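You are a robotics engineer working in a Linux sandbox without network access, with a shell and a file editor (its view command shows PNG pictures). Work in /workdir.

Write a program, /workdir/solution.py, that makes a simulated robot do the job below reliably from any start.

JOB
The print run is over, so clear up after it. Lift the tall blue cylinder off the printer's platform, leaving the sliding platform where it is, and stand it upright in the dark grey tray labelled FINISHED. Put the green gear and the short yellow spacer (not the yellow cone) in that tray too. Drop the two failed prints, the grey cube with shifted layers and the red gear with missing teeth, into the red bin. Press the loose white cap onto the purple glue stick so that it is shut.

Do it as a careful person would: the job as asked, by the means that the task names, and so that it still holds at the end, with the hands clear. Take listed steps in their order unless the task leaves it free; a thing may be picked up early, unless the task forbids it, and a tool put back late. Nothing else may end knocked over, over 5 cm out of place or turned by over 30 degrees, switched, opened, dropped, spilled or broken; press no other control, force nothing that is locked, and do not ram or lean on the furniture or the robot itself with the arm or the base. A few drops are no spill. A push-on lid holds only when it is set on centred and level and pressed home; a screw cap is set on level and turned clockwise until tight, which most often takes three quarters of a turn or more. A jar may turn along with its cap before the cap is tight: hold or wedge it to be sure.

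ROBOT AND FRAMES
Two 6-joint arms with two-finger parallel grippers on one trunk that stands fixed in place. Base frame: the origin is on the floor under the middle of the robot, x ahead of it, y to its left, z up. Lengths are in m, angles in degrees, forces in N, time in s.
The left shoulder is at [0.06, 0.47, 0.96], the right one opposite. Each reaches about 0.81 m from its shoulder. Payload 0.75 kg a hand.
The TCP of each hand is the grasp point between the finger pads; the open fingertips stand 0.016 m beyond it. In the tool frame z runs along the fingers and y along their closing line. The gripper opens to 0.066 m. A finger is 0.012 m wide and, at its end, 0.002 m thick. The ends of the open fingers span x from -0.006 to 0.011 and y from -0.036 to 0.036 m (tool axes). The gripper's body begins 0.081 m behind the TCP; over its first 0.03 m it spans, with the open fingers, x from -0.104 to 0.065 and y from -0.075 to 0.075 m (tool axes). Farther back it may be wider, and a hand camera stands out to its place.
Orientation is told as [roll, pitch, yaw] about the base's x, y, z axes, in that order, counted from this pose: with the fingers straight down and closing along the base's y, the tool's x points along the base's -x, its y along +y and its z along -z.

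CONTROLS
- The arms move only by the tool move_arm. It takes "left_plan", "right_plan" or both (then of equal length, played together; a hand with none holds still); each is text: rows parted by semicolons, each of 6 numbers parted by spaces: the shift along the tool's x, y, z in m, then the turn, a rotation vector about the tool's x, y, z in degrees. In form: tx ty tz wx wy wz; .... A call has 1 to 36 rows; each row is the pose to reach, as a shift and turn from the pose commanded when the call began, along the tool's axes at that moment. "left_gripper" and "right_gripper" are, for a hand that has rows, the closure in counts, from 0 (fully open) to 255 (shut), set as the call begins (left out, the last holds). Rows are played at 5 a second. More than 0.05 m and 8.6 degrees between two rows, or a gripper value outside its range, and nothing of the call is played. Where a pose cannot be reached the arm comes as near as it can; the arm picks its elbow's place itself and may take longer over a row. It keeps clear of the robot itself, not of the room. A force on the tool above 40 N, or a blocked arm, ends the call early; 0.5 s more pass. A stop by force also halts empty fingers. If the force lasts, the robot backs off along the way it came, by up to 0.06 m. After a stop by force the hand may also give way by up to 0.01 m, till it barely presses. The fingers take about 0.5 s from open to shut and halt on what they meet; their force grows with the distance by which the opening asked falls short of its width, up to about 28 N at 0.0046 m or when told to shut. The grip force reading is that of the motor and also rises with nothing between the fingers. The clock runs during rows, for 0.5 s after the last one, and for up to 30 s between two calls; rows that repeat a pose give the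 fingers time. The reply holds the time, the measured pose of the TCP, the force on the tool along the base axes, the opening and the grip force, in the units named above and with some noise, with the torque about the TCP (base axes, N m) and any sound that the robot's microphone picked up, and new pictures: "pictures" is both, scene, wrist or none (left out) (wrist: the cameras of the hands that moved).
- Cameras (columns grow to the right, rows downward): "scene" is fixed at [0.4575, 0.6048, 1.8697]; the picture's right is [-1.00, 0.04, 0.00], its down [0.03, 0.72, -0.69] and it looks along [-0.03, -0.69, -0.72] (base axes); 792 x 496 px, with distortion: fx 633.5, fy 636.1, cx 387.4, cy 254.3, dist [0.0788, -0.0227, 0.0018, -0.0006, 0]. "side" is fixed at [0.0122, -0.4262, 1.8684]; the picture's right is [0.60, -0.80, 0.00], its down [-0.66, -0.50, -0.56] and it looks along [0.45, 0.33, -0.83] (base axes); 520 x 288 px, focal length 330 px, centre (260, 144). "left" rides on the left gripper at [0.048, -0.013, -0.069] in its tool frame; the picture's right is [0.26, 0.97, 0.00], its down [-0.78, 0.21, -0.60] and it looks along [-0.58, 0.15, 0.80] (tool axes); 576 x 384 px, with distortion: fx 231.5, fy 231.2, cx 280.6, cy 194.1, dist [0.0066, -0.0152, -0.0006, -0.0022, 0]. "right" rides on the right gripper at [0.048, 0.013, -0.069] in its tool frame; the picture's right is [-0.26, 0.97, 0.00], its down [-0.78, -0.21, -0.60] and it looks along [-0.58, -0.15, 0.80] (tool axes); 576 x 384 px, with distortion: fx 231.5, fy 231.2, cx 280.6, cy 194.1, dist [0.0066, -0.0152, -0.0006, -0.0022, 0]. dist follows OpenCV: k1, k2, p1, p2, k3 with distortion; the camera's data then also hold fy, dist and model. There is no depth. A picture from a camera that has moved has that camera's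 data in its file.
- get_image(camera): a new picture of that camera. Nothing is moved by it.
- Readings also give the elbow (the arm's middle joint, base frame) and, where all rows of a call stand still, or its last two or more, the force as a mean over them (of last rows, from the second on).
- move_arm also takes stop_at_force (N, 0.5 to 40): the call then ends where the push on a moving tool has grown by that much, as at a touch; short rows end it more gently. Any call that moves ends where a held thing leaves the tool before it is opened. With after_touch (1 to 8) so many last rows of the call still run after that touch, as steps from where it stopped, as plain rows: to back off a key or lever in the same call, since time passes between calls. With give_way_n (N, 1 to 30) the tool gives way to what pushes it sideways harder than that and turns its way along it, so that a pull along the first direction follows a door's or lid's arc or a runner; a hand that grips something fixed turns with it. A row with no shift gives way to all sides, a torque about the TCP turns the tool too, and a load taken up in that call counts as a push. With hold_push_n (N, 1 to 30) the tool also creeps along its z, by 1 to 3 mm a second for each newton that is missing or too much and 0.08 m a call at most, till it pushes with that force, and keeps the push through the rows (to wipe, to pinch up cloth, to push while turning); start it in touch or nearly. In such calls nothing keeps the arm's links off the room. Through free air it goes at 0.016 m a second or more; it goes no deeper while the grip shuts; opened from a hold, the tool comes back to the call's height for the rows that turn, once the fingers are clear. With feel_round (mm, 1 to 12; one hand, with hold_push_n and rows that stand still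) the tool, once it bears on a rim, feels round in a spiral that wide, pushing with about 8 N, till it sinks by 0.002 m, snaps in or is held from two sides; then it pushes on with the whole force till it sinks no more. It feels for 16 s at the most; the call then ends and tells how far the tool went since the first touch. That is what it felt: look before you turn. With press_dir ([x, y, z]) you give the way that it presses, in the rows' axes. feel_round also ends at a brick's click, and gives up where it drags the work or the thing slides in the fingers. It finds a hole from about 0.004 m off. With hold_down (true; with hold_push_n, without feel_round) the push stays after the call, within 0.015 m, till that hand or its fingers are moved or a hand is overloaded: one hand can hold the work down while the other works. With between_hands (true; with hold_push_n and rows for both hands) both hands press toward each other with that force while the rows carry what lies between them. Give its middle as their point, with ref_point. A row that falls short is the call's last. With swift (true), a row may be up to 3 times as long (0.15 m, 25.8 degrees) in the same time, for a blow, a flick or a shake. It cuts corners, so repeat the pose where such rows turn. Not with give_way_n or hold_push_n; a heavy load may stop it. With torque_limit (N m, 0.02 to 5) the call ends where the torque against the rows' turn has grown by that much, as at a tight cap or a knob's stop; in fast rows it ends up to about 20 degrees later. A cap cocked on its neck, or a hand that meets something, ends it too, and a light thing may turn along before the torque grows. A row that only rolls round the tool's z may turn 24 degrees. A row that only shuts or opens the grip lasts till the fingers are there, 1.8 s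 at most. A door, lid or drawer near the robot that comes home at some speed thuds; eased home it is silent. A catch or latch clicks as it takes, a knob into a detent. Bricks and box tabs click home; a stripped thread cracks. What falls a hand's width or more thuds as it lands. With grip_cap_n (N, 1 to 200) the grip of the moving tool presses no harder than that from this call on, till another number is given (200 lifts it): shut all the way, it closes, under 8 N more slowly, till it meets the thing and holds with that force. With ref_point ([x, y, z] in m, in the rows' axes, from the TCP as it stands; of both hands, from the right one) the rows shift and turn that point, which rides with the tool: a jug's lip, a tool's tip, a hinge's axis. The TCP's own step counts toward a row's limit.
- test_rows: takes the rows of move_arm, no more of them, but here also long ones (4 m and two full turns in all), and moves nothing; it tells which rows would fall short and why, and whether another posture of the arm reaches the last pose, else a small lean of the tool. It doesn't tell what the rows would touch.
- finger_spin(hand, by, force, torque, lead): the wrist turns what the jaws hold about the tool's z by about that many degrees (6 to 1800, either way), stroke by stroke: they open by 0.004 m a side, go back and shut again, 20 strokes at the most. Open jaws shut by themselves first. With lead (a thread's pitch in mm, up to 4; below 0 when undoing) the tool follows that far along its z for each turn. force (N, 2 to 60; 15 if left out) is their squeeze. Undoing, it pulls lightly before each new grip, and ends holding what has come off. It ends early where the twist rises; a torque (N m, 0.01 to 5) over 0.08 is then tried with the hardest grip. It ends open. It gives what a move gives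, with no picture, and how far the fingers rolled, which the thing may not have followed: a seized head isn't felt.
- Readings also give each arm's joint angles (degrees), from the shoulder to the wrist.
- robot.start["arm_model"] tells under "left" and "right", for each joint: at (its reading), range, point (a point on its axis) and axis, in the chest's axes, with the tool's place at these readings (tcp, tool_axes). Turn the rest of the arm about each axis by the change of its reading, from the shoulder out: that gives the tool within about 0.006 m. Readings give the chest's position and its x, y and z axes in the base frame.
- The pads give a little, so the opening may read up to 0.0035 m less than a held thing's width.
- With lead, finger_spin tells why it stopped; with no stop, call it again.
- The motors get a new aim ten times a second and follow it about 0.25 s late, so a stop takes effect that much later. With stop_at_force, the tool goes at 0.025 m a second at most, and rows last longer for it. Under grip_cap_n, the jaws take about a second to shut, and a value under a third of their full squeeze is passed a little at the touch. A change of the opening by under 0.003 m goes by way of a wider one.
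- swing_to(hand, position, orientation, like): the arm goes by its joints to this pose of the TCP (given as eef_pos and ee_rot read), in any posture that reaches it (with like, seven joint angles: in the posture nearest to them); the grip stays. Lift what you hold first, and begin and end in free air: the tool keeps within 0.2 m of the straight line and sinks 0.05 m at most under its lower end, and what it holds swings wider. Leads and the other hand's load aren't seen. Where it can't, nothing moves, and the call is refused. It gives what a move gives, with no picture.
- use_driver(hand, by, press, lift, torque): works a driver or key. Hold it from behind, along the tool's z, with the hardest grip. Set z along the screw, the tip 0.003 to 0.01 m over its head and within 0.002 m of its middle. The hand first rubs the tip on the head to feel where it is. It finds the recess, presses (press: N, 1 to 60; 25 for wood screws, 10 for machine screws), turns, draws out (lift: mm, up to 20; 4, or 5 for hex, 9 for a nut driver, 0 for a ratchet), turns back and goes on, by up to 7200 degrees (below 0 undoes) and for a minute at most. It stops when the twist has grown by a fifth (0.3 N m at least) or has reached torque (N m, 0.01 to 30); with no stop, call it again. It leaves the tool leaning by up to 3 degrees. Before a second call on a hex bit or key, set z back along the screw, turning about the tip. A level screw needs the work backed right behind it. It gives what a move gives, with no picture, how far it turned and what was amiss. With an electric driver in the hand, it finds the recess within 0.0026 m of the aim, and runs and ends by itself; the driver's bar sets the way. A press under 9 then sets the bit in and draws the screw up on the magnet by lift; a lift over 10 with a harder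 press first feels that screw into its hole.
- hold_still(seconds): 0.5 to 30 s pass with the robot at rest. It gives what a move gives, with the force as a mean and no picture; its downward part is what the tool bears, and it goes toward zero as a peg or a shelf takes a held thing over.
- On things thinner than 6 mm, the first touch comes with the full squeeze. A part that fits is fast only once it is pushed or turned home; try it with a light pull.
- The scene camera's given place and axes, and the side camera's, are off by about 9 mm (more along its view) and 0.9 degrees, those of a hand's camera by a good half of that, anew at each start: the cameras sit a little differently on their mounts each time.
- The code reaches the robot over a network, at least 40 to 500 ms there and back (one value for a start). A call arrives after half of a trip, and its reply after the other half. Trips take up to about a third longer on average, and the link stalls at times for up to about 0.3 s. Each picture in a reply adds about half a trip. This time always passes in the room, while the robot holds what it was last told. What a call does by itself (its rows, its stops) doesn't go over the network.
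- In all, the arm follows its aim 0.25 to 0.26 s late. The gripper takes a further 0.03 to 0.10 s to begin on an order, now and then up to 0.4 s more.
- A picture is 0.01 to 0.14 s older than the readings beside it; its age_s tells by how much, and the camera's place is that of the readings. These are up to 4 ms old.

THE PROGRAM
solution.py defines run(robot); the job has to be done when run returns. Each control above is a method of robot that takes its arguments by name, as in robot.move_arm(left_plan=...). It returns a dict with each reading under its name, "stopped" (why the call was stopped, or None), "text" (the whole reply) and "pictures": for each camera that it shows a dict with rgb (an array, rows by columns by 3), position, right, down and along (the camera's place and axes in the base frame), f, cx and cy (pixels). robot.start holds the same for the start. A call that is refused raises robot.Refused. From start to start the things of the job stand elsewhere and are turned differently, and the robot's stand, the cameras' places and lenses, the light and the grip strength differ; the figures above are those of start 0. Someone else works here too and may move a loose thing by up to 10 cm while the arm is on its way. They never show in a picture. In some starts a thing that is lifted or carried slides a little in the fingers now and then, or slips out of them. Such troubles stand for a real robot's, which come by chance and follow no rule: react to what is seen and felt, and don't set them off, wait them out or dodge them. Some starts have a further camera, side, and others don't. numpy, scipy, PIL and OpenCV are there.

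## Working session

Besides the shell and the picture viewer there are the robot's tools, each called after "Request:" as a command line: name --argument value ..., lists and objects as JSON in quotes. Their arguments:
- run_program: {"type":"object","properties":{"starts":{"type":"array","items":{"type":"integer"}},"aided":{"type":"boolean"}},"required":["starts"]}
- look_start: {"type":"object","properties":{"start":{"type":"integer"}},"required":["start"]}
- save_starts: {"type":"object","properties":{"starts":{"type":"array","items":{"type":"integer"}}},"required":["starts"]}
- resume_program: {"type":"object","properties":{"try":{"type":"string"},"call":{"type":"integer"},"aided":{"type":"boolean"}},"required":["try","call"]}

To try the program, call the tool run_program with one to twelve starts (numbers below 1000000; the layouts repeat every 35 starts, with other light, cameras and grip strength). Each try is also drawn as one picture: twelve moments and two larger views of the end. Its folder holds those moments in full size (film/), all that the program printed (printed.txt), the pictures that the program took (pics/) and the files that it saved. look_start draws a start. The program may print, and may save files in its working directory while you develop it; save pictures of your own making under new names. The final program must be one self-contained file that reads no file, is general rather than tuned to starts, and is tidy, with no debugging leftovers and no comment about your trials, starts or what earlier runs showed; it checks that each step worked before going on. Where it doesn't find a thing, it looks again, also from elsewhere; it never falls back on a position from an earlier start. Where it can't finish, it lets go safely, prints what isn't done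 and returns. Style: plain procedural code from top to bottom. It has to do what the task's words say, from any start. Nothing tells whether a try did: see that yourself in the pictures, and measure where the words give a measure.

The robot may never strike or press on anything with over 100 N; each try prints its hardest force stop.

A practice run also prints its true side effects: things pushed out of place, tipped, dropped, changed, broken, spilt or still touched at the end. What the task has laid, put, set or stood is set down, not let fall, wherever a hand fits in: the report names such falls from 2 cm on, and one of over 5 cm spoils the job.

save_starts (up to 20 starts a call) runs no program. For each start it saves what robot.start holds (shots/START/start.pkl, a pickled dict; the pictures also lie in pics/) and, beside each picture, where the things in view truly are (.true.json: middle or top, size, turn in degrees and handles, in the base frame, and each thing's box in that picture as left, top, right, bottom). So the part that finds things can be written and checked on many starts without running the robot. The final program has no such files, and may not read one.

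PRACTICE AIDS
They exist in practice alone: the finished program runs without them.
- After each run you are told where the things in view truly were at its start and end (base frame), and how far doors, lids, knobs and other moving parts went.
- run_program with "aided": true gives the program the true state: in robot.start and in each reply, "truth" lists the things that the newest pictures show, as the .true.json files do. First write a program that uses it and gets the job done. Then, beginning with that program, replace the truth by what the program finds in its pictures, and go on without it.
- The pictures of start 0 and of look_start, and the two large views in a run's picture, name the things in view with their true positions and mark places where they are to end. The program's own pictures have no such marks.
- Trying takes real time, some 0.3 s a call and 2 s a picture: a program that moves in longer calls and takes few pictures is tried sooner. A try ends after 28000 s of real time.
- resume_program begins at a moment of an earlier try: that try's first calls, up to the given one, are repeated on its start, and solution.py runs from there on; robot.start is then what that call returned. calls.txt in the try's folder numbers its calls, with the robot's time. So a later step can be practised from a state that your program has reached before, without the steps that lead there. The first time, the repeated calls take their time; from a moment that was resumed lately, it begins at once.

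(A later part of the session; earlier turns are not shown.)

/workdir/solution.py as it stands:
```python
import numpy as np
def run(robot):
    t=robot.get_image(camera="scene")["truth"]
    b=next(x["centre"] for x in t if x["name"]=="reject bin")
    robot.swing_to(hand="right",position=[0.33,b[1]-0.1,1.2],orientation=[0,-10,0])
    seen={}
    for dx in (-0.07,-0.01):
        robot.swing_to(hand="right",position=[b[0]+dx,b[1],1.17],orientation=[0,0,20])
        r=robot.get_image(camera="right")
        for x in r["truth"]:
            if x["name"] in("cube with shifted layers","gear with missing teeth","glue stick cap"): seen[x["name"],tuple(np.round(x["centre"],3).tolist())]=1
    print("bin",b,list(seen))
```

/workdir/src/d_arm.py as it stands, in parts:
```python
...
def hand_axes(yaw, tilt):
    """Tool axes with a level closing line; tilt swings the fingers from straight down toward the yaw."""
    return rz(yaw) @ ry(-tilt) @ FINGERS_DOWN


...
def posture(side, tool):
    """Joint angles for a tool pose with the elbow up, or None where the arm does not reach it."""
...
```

Request:
resume_program --try "020_start2006" --call 146 --aided true

```text
start 2006: the program crashed; ended at 247 s after 3 calls; force stops 0; side effects: none; picture: runs/021_start2006/film.png
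truly, at the start (base frame, m): cylinder middle [0.669, -0.332, 1.113], turned 90.0 degrees; finished tray top [0.497, -0.412, 0.944], turned -89.0 degrees; cube with shifted layers middle [0.361, -0.258, 0.952], turned 20.0 degrees; reject bin middle [0.53, -0.09, 1.002], turned 90.0 degrees; gear with missing teeth middle [0.35, -0.107, 0.948], turned 45.0 degrees; gear middle [0.434, -0.255, 0.948], turned -139.0 degrees; spacer middle [0.356, -0.512, 0.952], turned -75.0 degrees; glue stick middle [0.374, 0.118, 0.982], turned 6.0 degrees; finished tray middle [0.497, -0.412, 0.957], turned -89.0 degrees; cone middle [0.633, 0.485, 0.971], turned 136.0 degrees; star knob middle [0.633, 0.585, 0.958], turned 116.0 degrees; sample tray middle [0.665, 0.535, 0.955], turned 87.0 degrees; print platform middle [0.689, -0.332, 1.036], slid to 0.0 (shut 0.0, open 0.16); bench scale tare button middle [0.614, 0.24, 0.959], slid to -0.0 (shut 0.0, open 0.002); gear middle [0.695, 0.485, 0.952], turned 162.0 degrees
truly, at the end (base frame, m): cylinder middle [0.52, -0.359, 1.013], turned 91.0 degrees; finished tray top [0.497, -0.412, 0.944], turned -89.0 degrees; cube with shifted layers middle [0.547, -0.062, 0.956], turned 39.0 degrees; reject bin middle [0.53, -0.09, 1.002], turned 90.0 degrees; gear with missing teeth middle [0.463, -0.119, 0.952], turned 36.0 degrees; gear middle [0.475, -0.429, 0.952], turned 102.0 degrees; spacer middle [0.534, -0.453, 0.956], turned -60.0 degrees; glue stick middle [0.372, 0.118, 0.982], turned 6.0 degrees; gear with missing teeth middle [0.57, -0.099, 0.952], turned -96.0 degrees; glue stick cap middle [0.372, 0.118, 1.022], turned 91.0 degrees; finished tray middle [0.497, -0.412, 0.957], turned -89.0 degrees; printer stop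 key middle [0.71, -0.152, 1.112], slid to -0.0 (shut 0.0, open 0.003); printer heat key middle [0.71, -0.157, 1.078], slid to -0.0 (shut 0.0, open 0.003); printer print key middle [0.71, -0.1, 1.112], slid to -0.0 (shut 0.0, open 0.003); printer park key middle [0.71, -0.126, 1.078], slid to -0.0 (shut 0.0, open 0.003); cone middle [0.633, 0.485, 0.971], turned 136.0 degrees
truly, parts that move: print platform slides from 0 (shut) to 160 (open) mm: 0 at the start, 0 to 0 on the way, 0 at the end; bench scale tare button slides from 0 (shut) to 2 (open) mm: -0 at the start, -0 to -0 on the way, -0 at the end; printer print key slides from 0 (shut) to 3 (open) mm: -0 at the start, -0 to -0 on the way, -0 at the end; printer home key slides from 0 (shut) to 3 (open) mm: -0 at the start, -0 to -0 on the way, -0 at the end; upright cable chain slides from -2 (shut) to 168 (open) mm: 0.2 at the start, 0.2 to 0.2 on the way, 0.2 at the end; print head slides from -5 (shut) to 125 (open) mm: -0 at the start, -0 to -0 on the way, -0 at the end; filament feed lever turns from 0 (shut) to 60 (open) degrees: -0 at the start, -0 to -0 on the way, -0 at the end; printer gantry slides from 0 (shut) to 168 (open) mm: 0.5 at the start, 0.5 to 0.6 on the way, 0.6 at the end
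Traceback (most recent call last):
  File "solution.py", line 8, in run
    robot.swing_to(hand="right",position=[b[0]+dx,b[1],1.17],orientation=[0,0,20])
    ~~~~~~~~~~~~~~^^^^^^^^^^^^^^^^^^^^^^^^^^^^^^^^^^^^^^^^^^^^^^^^^^^^^^^^^^^^^^^^
Refused: it found no way there; nothing moved
```

Request:
resume_program --try "020_start2012" --call 158 --aided true

```text
start 2012: the program crashed; ended at 239 s after 3 calls; force stops 0; side effects: none; picture: runs/022_start2012/film.png
truly, at the start (base frame, m): cylinder middle [0.719, -0.382, 1.113], turned 90.0 degrees; finished tray top [0.56, -0.4, 0.944], turned 90.0 degrees; cube with shifted layers middle [0.393, -0.307, 0.952], turned 83.0 degrees; reject bin middle [0.58, -0.14, 1.002], turned 90.0 degrees; gear with missing teeth middle [0.399, -0.166, 0.948], turned 130.0 degrees; gear middle [0.382, -0.39, 0.948], turned 145.0 degrees; spacer middle [0.376, -0.473, 0.952], turned 46.0 degrees; glue stick middle [0.605, 0.127, 0.982], turned 141.0 degrees; finished tray middle [0.56, -0.4, 0.957], turned 90.0 degrees; cone middle [0.683, 0.435, 0.971], turned 136.0 degrees; star knob middle [0.683, 0.535, 0.958], turned 116.0 degrees
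truly, at the end (base frame, m): cylinder middle [0.589, -0.355, 1.013], turned 94.0 degrees; finished tray top [0.559, -0.401, 0.944], turned 90.0 degrees; cube with shifted layers middle [0.579, -0.133, 0.956], turned 45.0 degrees; reject bin middle [0.58, -0.14, 1.002], turned 90.0 degrees; gear middle [0.54, -0.419, 0.952], turned 139.0 degrees; spacer middle [0.597, -0.444, 0.956], turned 54.0 degrees; glue stick middle [0.608, 0.127, 0.982], turned 141.0 degrees; cube with shifted layers middle [0.537, -0.115, 0.956], turned 171.0 degrees; finished tray middle [0.559, -0.401, 0.957], turned 90.0 degrees; gear with missing teeth middle [0.62, -0.15, 0.952], turned -96.0 degrees; cone middle [0.683, 0.435, 0.971], turned 136.0 degrees; printer stop key middle [0.76, -0.202, 1.112], slid to -0.0 (shut 0.0, open 0.003); printer print key middle [0.76, -0.15, 1.112], slid to -0.0 (shut 0.0, open 0.003); star knob middle [0.683, 0.535, 0.958], turned 116.0 degrees; printer heat key middle [0.76, -0.207, 1.078], slid to -0.0 (shut 0.0, open 0.003)
truly, parts that move: bench scale tare button slides from 0 (shut) to 2 (open) mm: -0 at the start, -0 to -0 on the way, -0 at the end; print platform slides from 0 (shut) to 160 (open) mm: 0 at the start, 0 to 0 on the way, 0 at the end; upright cable chain slides from -2 (shut) to 168 (open) mm: 0.2 at the start, 0.2 to 0.3 on the way, 0.3 at the end; printer stop key slides from 0 (shut) to 3 (open) mm: -0 at the start, -0 to -0 on the way, -0 at the end; print head slides from -5 (shut) to 125 (open) mm: -0 at the start, -0 to -0 on the way, -0 at the end; printer heat key slides from 0 (shut) to 3 (open) mm: -0 at the start, -0 to -0 on the way, -0 at the end; printer park key slides from 0 (shut) to 3 (open) mm: -0 at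 the start, -0 to -0 on the way, -0 at the end; filament feed lever turns from 0 (shut) to 60 (open) degrees: -0 at the start, -0 to -0 on the way, -0 at the end
Traceback (most recent call last):
  File "solution.py", line 8, in run
    robot.swing_to(hand="right",position=[b[0]+dx,b[1],1.17],orientation=[0,0,20])
    ~~~~~~~~~~~~~~^^^^^^^^^^^^^^^^^^^^^^^^^^^^^^^^^^^^^^^^^^^^^^^^^^^^^^^^^^^^^^^^
Refused: it found no way there; nothing moved
```

Request:
resume_program --try "020_start2021" --call 154 --aided true

```text
start 2021: the program crashed; ended at 258 s after 3 calls; force stops 0; side effects: none; picture: runs/023_start2021/film.png
truly, at the start (base frame, m): cylinder middle [0.619, -0.382, 1.113], turned 90.0 degrees; finished tray top [0.46, -0.4, 0.944], turned 90.0 degrees; cube with shifted layers middle [0.271, -0.221, 0.952], turned 27.0 degrees; reject bin middle [0.48, -0.14, 1.002], turned 90.0 degrees; gear with missing teeth middle [0.305, -0.15, 0.948], turned 54.0 degrees; gear middle [0.313, -0.344, 0.948], turned -84.0 degrees; spacer middle [0.269, -0.458, 0.952], turned 101.0 degrees; glue stick middle [0.472, 0.134, 0.982], turned 46.0 degrees; finished tray middle [0.46, -0.4, 0.957], turned 90.0 degrees; cone middle [0.583, 0.435, 0.971], turned 136.0 degrees; star knob middle [0.583, 0.535, 0.958], turned 116.0 degrees; print platform middle [0.639, -0.382, 1.036], slid to 0.0 (shut 0.0, open 0.16); sample tray middle [0.615, 0.485, 0.955], turned 87.0 degrees; gear middle [0.645, 0.435, 0.952], turned 162.0 degrees; test cube middle [0.645, 0.535, 0.956], turned 163.0 degrees; bench scale tare button middle [0.564, 0.19, 0.959], slid to -0.0 (shut 0.0, open 0.002)
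truly, at the end (base frame, m): cylinder middle [0.488, -0.345, 1.013], turned 99.0 degrees; finished tray top [0.46, -0.4, 0.944], turned 90.0 degrees; cube with shifted layers middle [0.478, -0.11, 0.957], turned 63.0 degrees; reject bin middle [0.48, -0.14, 1.002], turned 90.0 degrees; gear with missing teeth middle [0.412, -0.168, 0.952], turned 58.0 degrees; gear middle [0.438, -0.417, 0.952], turned -87.0 degrees; spacer middle [0.496, -0.443, 0.956], turned 108.0 degrees; glue stick middle [0.472, 0.133, 0.982], turned 45.0 degrees; cube with shifted layers middle [0.446, -0.116, 0.956], turned -179.0 degrees; gear with missing teeth middle [0.521, -0.151, 0.952], turned -96.0 degrees; finished tray middle [0.46, -0.4, 0.957], turned 90.0 degrees; printer stop key middle [0.66, -0.202, 1.112], slid to -0.0 (shut 0.0, open 0.003); printer print key middle [0.66, -0.15, 1.112], slid to -0.0 (shut 0.0, open 0.003); printer heat key middle [0.66, -0.207, 1.078], slid to -0.0 (shut 0.0, open 0.003); printer park key middle [0.66, -0.176, 1.078], slid to -0.0 (shut 0.0, open 0.003); printer home key middle [0.66, -0.145, 1.078], slid to -0.0 (shut 0.0, open 0.003)
truly, parts that move: print platform slides from 0 (shut) to 160 (open) mm: 0 at the start, 0 to 0 on the way, 0 at the end; bench scale tare button slides from 0 (shut) to 2 (open) mm: -0 at the start, -0 to -0 on the way, -0 at the end; printer stop key slides from 0 (shut) to 3 (open) mm: -0 at the start, -0 to -0 on the way, -0 at the end; printer heat key slides from 0 (shut) to 3 (open) mm: -0 at the start, -0 to -0 on the way, -0 at the end; printer print key slides from 0 (shut) to 3 (open) mm: -0 at the start, -0 to -0 on the way, -0 at the end; printer home key slides from 0 (shut) to 3 (open) mm: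 -0 at the start, -0 to -0 on the way, -0 at the end; printer park key slides from 0 (shut) to 3 (open) mm: -0 at the start, -0 to -0 on the way, -0 at the end; print head slides from -5 (shut) to 125 (open) mm: -0 at the start, -0 to -0 on the way, -0 at the end
Traceback (most recent call last):
  File "solution.py", line 8, in run
    robot.swing_to(hand="right",position=[b[0]+dx,b[1],1.17],orientation=[0,0,20])
    ~~~~~~~~~~~~~~^^^^^^^^^^^^^^^^^^^^^^^^^^^^^^^^^^^^^^^^^^^^^^^^^^^^^^^^^^^^^^^^
Refused: it found no way there; nothing moved
```

Request:
resume_program --try "020_start2024" --call 157 --aided true

```text
start 2024: the program crashed; ended at 250 s after 3 calls; force stops 0; side effects: none; picture: runs/024_start2024/film.png
truly, at the start (base frame, m): cylinder middle [0.669, -0.332, 1.113], turned 90.0 degrees; finished tray top [0.51, -0.35, 0.944], turned 90.0 degrees; cube with shifted layers middle [0.331, -0.144, 0.952], turned -90.0 degrees; reject bin middle [0.53, -0.09, 1.002], turned 90.0 degrees; gear with missing teeth middle [0.329, -0.058, 0.948], turned -80.0 degrees; gear middle [0.323, -0.237, 0.948], turned 5.0 degrees; spacer middle [0.364, -0.365, 0.952], turned -35.0 degrees; glue stick middle [0.509, 0.029, 0.982], turned -116.0 degrees; finished tray middle [0.51, -0.35, 0.957], turned 90.0 degrees; cone middle [0.633, 0.485, 0.971], turned 136.0 degrees; star knob middle [0.633, 0.585, 0.958], turned 116.0 degrees; sample tray middle [0.665, 0.535, 0.955], turned 87.0 degrees; print platform middle [0.689, -0.332, 1.036], slid to 0.0 (shut 0.0, open 0.16); bench scale tare button middle [0.614, 0.24, 0.959], slid to -0.0 (shut 0.0, open 0.002); gear middle [0.695, 0.485, 0.952], turned 162.0 degrees
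truly, at the end (base frame, m): cylinder middle [0.539, -0.299, 1.013], turned 94.0 degrees; finished tray top [0.51, -0.349, 0.944], turned 90.0 degrees; cube with shifted layers middle [0.548, -0.063, 0.956], turned -139.0 degrees; reject bin middle [0.53, -0.09, 1.002], turned 90.0 degrees; gear with missing teeth middle [0.465, -0.12, 0.952], turned -96.0 degrees; gear middle [0.49, -0.367, 0.952], turned -36.0 degrees; spacer middle [0.549, -0.394, 0.956], turned -55.0 degrees; glue stick middle [0.51, 0.03, 0.982], turned -116.0 degrees; glue stick cap middle [0.51, 0.03, 1.022], turned 100.0 degrees; finished tray middle [0.51, -0.349, 0.957], turned 90.0 degrees; gear with missing teeth middle [0.57, -0.099, 0.952], turned -96.0 degrees; printer stop key middle [0.71, -0.152, 1.112], slid to -0.0 (shut 0.0, open 0.003); printer heat key middle [0.71, -0.157, 1.078], slid to -0.0 (shut 0.0, open 0.003); printer print key middle [0.71, -0.1, 1.112], slid to -0.0 (shut 0.0, open 0.003); cone middle [0.633, 0.485, 0.971], turned 136.0 degrees; printer park key middle [0.71, -0.126, 1.078], slid to -0.0 (shut 0.0, open 0.003)
truly, parts that move: print platform slides from 0 (shut) to 160 (open) mm: 0 at the start, 0 to 0 on the way, 0 at the end; bench scale tare button slides from 0 (shut) to 2 (open) mm: -0 at the start, -0 to -0 on the way, -0 at the end; printer stop key slides from 0 (shut) to 3 (open) mm: -0 at the start, -0 to -0 on the way, -0 at the end; printer print key slides from 0 (shut) to 3 (open) mm: -0 at the start, -0 to -0 on the way, -0 at the end; printer home key slides from 0 (shut) to 3 (open) mm: -0 at the start, -0 to -0 on the way, -0 at the end; printer park key slides from 0 (shut) to 3 (open) mm: -0 at the start, -0 to -0 on the way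, -0 at the end; upright cable chain slides from -2 (shut) to 168 (open) mm: 0.2 at the start, 0.2 to 0.2 on the way, 0.2 at the end; print head slides from -5 (shut) to 125 (open) mm: -0 at the start, -0 to -0 on the way, -0 at the end
Traceback (most recent call last):
  File "solution.py", line 8, in run
    robot.swing_to(hand="right",position=[b[0]+dx,b[1],1.17],orientation=[0,0,20])
    ~~~~~~~~~~~~~~^^^^^^^^^^^^^^^^^^^^^^^^^^^^^^^^^^^^^^^^^^^^^^^^^^^^^^^^^^^^^^^^
Refused: it found no way there; nothing moved
```

```bash
cd /workdir && cat src/*.py > solution.py && cat >> solution.py <<'EOF'

def run(robot):
    seen={}
    for side,at,yaw,tilt in (("right",[0.36,-0.24,1.18],20,10),("right",[0.5,-0.17,1.16],35,15),("right",[0.54,-0.15,1.14],35,15),("left",[0.5,0.2,1.13],-35,10)):
        tool=dict(at=np.array(at),turn=hand_axes(yaw,tilt))
        ang=Rotation.from_matrix(tool["turn"]@FINGERS_DOWN).as_euler("xyz",degrees=True)
        try: robot.swing_to(hand=side,position=at,orientation=ang.tolist())
        except robot.Refused: print("refused",at);continue
        for x in robot.get_image(camera=side)["truth"]:
            if x["name"] in("gear with missing teeth","glue stick cap"): seen[x["name"],tuple(np.round(x["centre"],3).tolist())]=1
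    print(list(seen))
EOF
```

```text
(no output)
```

Request:
resume_program --try "020_start2012" --call 158 --aided true

```text
start 2012: the program ran to its end; ended at 242 s after 6 calls; force stops 0; side effects: none; picture: runs/025_start2012/film.png
truly, at the start (base frame, m): cylinder middle [0.719, -0.382, 1.113], turned 90.0 degrees; finished tray top [0.56, -0.4, 0.944], turned 90.0 degrees; cube with shifted layers middle [0.393, -0.307, 0.952], turned 83.0 degrees; reject bin middle [0.58, -0.14, 1.002], turned 90.0 degrees; gear with missing teeth middle [0.399, -0.166, 0.948], turned 130.0 degrees; gear middle [0.382, -0.39, 0.948], turned 145.0 degrees; spacer middle [0.376, -0.473, 0.952], turned 46.0 degrees; glue stick middle [0.605, 0.127, 0.982], turned 141.0 degrees; finished tray middle [0.56, -0.4, 0.957], turned 90.0 degrees; cone middle [0.683, 0.435, 0.971], turned 136.0 degrees; star knob middle [0.683, 0.535, 0.958], turned 116.0 degrees
truly, at the end (base frame, m): cylinder middle [0.589, -0.355, 1.013], turned 94.0 degrees; finished tray top [0.559, -0.401, 0.944], turned 90.0 degrees; cube with shifted layers middle [0.579, -0.133, 0.956], turned 45.0 degrees; reject bin middle [0.58, -0.14, 1.002], turned 90.0 degrees; gear middle [0.54, -0.419, 0.952], turned 139.0 degrees; spacer middle [0.597, -0.444, 0.956], turned 54.0 degrees; glue stick middle [0.608, 0.127, 0.982], turned 141.0 degrees; glue stick cap middle [0.608, 0.127, 1.022], turned 112.0 degrees; bench scale tare button middle [0.664, 0.19, 0.959], slid to -0.0 (shut 0.0, open 0.002); bench scale middle [0.75, 0.245, 0.949], turned -90.0 degrees; cube with shifted layers middle [0.537, -0.115, 0.956], turned 171.0 degrees; cone middle [0.683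, 0.435, 0.971], turned 136.0 degrees; finished tray middle [0.559, -0.401, 0.957], turned 90.0 degrees; gear with missing teeth middle [0.62, -0.15, 0.952], turned -96.0 degrees; gear middle [0.745, 0.435, 0.952], turned 162.0 degrees; sample tray middle [0.715, 0.485, 0.955], turned 87.0 degrees
truly, parts that move: printer stop key slides from 0 (shut) to 3 (open) mm: -0 at the start, -0 to -0 on the way, -0 at the end; printer heat key slides from 0 (shut) to 3 (open) mm: -0 at the start, -0 to -0 on the way, -0 at the end; printer print key slides from 0 (shut) to 3 (open) mm: -0 at the start, -0 to -0 on the way, -0 at the end; printer park key slides from 0 (shut) to 3 (open) mm: -0 at the start, -0 to -0 on the way, -0 at the end; printer home key slides from 0 (shut) to 3 (open) mm: -0 at the start, -0 to -0 on the way, -0 at the end; print platform slides from 0 (shut) to 160 (open) mm: 0 at the start, 0 to 0 on the way, 0 at the end; bench scale tare button slides from 0 (shut) to 2 (open) mm: -0 at the start, -0 to -0 on the way, -0 at the end
refused [0.5, -0.17, 1.16]
refused [0.54, -0.15, 1.14]
[('gear with missing teeth', (0.62, -0.15, 0.952)), ('glue stick cap', (0.608, 0.127, 1.022))]
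```

```bash
cd /workdir && cp old/final_v1.py solution.py && cmp solution.py runs/020_start2000/solution.py && echo restored
```

```text
restored
```

```bash
cd /workdir && cat src/*.py > solution.py && cat >> solution.py <<'EOF'

def run(robot):
    seen={}
    for side,at,yaw,tilt in (("right",[0.38,-0.26,1.18],60,0),("right",[0.45,-0.24,1.16],120,-10),("right",[0.52,-0.22,1.15],165,-30)):
        tool=dict(at=np.array(at),turn=hand_axes(yaw,tilt))
        ang=Rotation.from_matrix(tool["turn"]@FINGERS_DOWN).as_euler("xyz",degrees=True)
        try: robot.swing_to(hand=side,position=at,orientation=ang.tolist())
        except robot.Refused: print("refused",at);continue
        for x in robot.get_image(camera=side)["truth"]:
            if x["name"] in("gear with missing teeth","glue stick cap"): seen[x["name"],tuple(np.round(x["centre"],3).tolist())]=1
    print(list(seen))
EOF
python3 -c "
from solution import *
for at,yaw,tilt in (([0.38,-0.26,1.18],60,0),([0.45,-0.24,1.16],120,-10),([0.52,-0.22,1.15],165,-30)): print(posture('right',dict(at=np.array(at),turn=hand_axes(yaw,tilt))))"
```

```text
None
None
[  37.18918562   24.66301561   42.75905986  -23.29740059   92.83536211
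 -133.08145228]
```

Request:
resume_program --try "020_start2012" --call 158 --aided true

```text
start 2012: the program ran to its end; ended at 243 s after 6 calls; force stops 0; side effects: none; picture: runs/026_start2012/film.png
truly, at the start (base frame, m): cylinder middle [0.719, -0.382, 1.113], turned 90.0 degrees; finished tray top [0.56, -0.4, 0.944], turned 90.0 degrees; cube with shifted layers middle [0.393, -0.307, 0.952], turned 83.0 degrees; reject bin middle [0.58, -0.14, 1.002], turned 90.0 degrees; gear with missing teeth middle [0.399, -0.166, 0.948], turned 130.0 degrees; gear middle [0.382, -0.39, 0.948], turned 145.0 degrees; spacer middle [0.376, -0.473, 0.952], turned 46.0 degrees; glue stick middle [0.605, 0.127, 0.982], turned 141.0 degrees; finished tray middle [0.56, -0.4, 0.957], turned 90.0 degrees; cone middle [0.683, 0.435, 0.971], turned 136.0 degrees; star knob middle [0.683, 0.535, 0.958], turned 116.0 degrees
truly, at the end (base frame, m): cylinder middle [0.589, -0.355, 1.013], turned 94.0 degrees; finished tray top [0.559, -0.401, 0.944], turned 90.0 degrees; cube with shifted layers middle [0.579, -0.133, 0.956], turned 45.0 degrees; reject bin middle [0.58, -0.14, 1.002], turned 90.0 degrees; gear with missing teeth middle [0.513, -0.168, 0.952], turned 122.0 degrees; gear middle [0.54, -0.419, 0.952], turned 139.0 degrees; spacer middle [0.597, -0.444, 0.956], turned 54.0 degrees; glue stick middle [0.608, 0.127, 0.982], turned 141.0 degrees; cube with shifted layers middle [0.537, -0.115, 0.956], turned 171.0 degrees; gear with missing teeth middle [0.62, -0.15, 0.952], turned -96.0 degrees; printer stop key middle [0.76, -0.202, 1.112], slid to -0.0 (shut 0.0, open 0.003); finished tray middle [0.559, -0.401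, 0.957], turned 90.0 degrees; printer power switch middle [0.758, -0.159, 1.009], turned to 12.0 degrees (shut -12.0, open 12.0); print platform middle [0.739, -0.382, 1.036], slid to 0.0 (shut 0.0, open 0.16); upright cable chain middle [0.808, -0.258, 1.155], slid to 0.0003 (shut -0.002, open 0.168); filament printer middle [0.835, -0.348, 1.212], turned 90.0 degrees
truly, parts that move: printer stop key slides from 0 (shut) to 3 (open) mm: -0 at the start, -0 to -0 on the way, -0 at the end; printer heat key slides from 0 (shut) to 3 (open) mm: -0 at the start, -0 to -0 on the way, -0 at the end; printer print key slides from 0 (shut) to 3 (open) mm: -0 at the start, -0 to -0 on the way, -0 at the end; printer park key slides from 0 (shut) to 3 (open) mm: -0 at the start, -0 to -0 on the way, -0 at the end; print platform slides from 0 (shut) to 160 (open) mm: 0 at the start, 0 to 0 on the way, 0 at the end; printer home key slides from 0 (shut) to 3 (open) mm: -0 at the start, -0 to -0 on the way, -0 at the end; printer power switch turns from -12 (shut) to 12 (open) degrees: 12 at the start, 12 to 12 on the way, 12 at the end; upright cable chain slides from -2 (shut) to 168 (open) mm: 0.3 at the start, 0.3 to 0.3 on the way, 0.3 at the end
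[('gear with missing teeth', (0.62, -0.15, 0.952)), ('gear with missing teeth', (0.513, -0.168, 0.952))]
```

```bash
cd /workdir && cp old/final_v1.py solution.py && cmp solution.py runs/020_start2000/solution.py && echo restored
```

```text
restored
```

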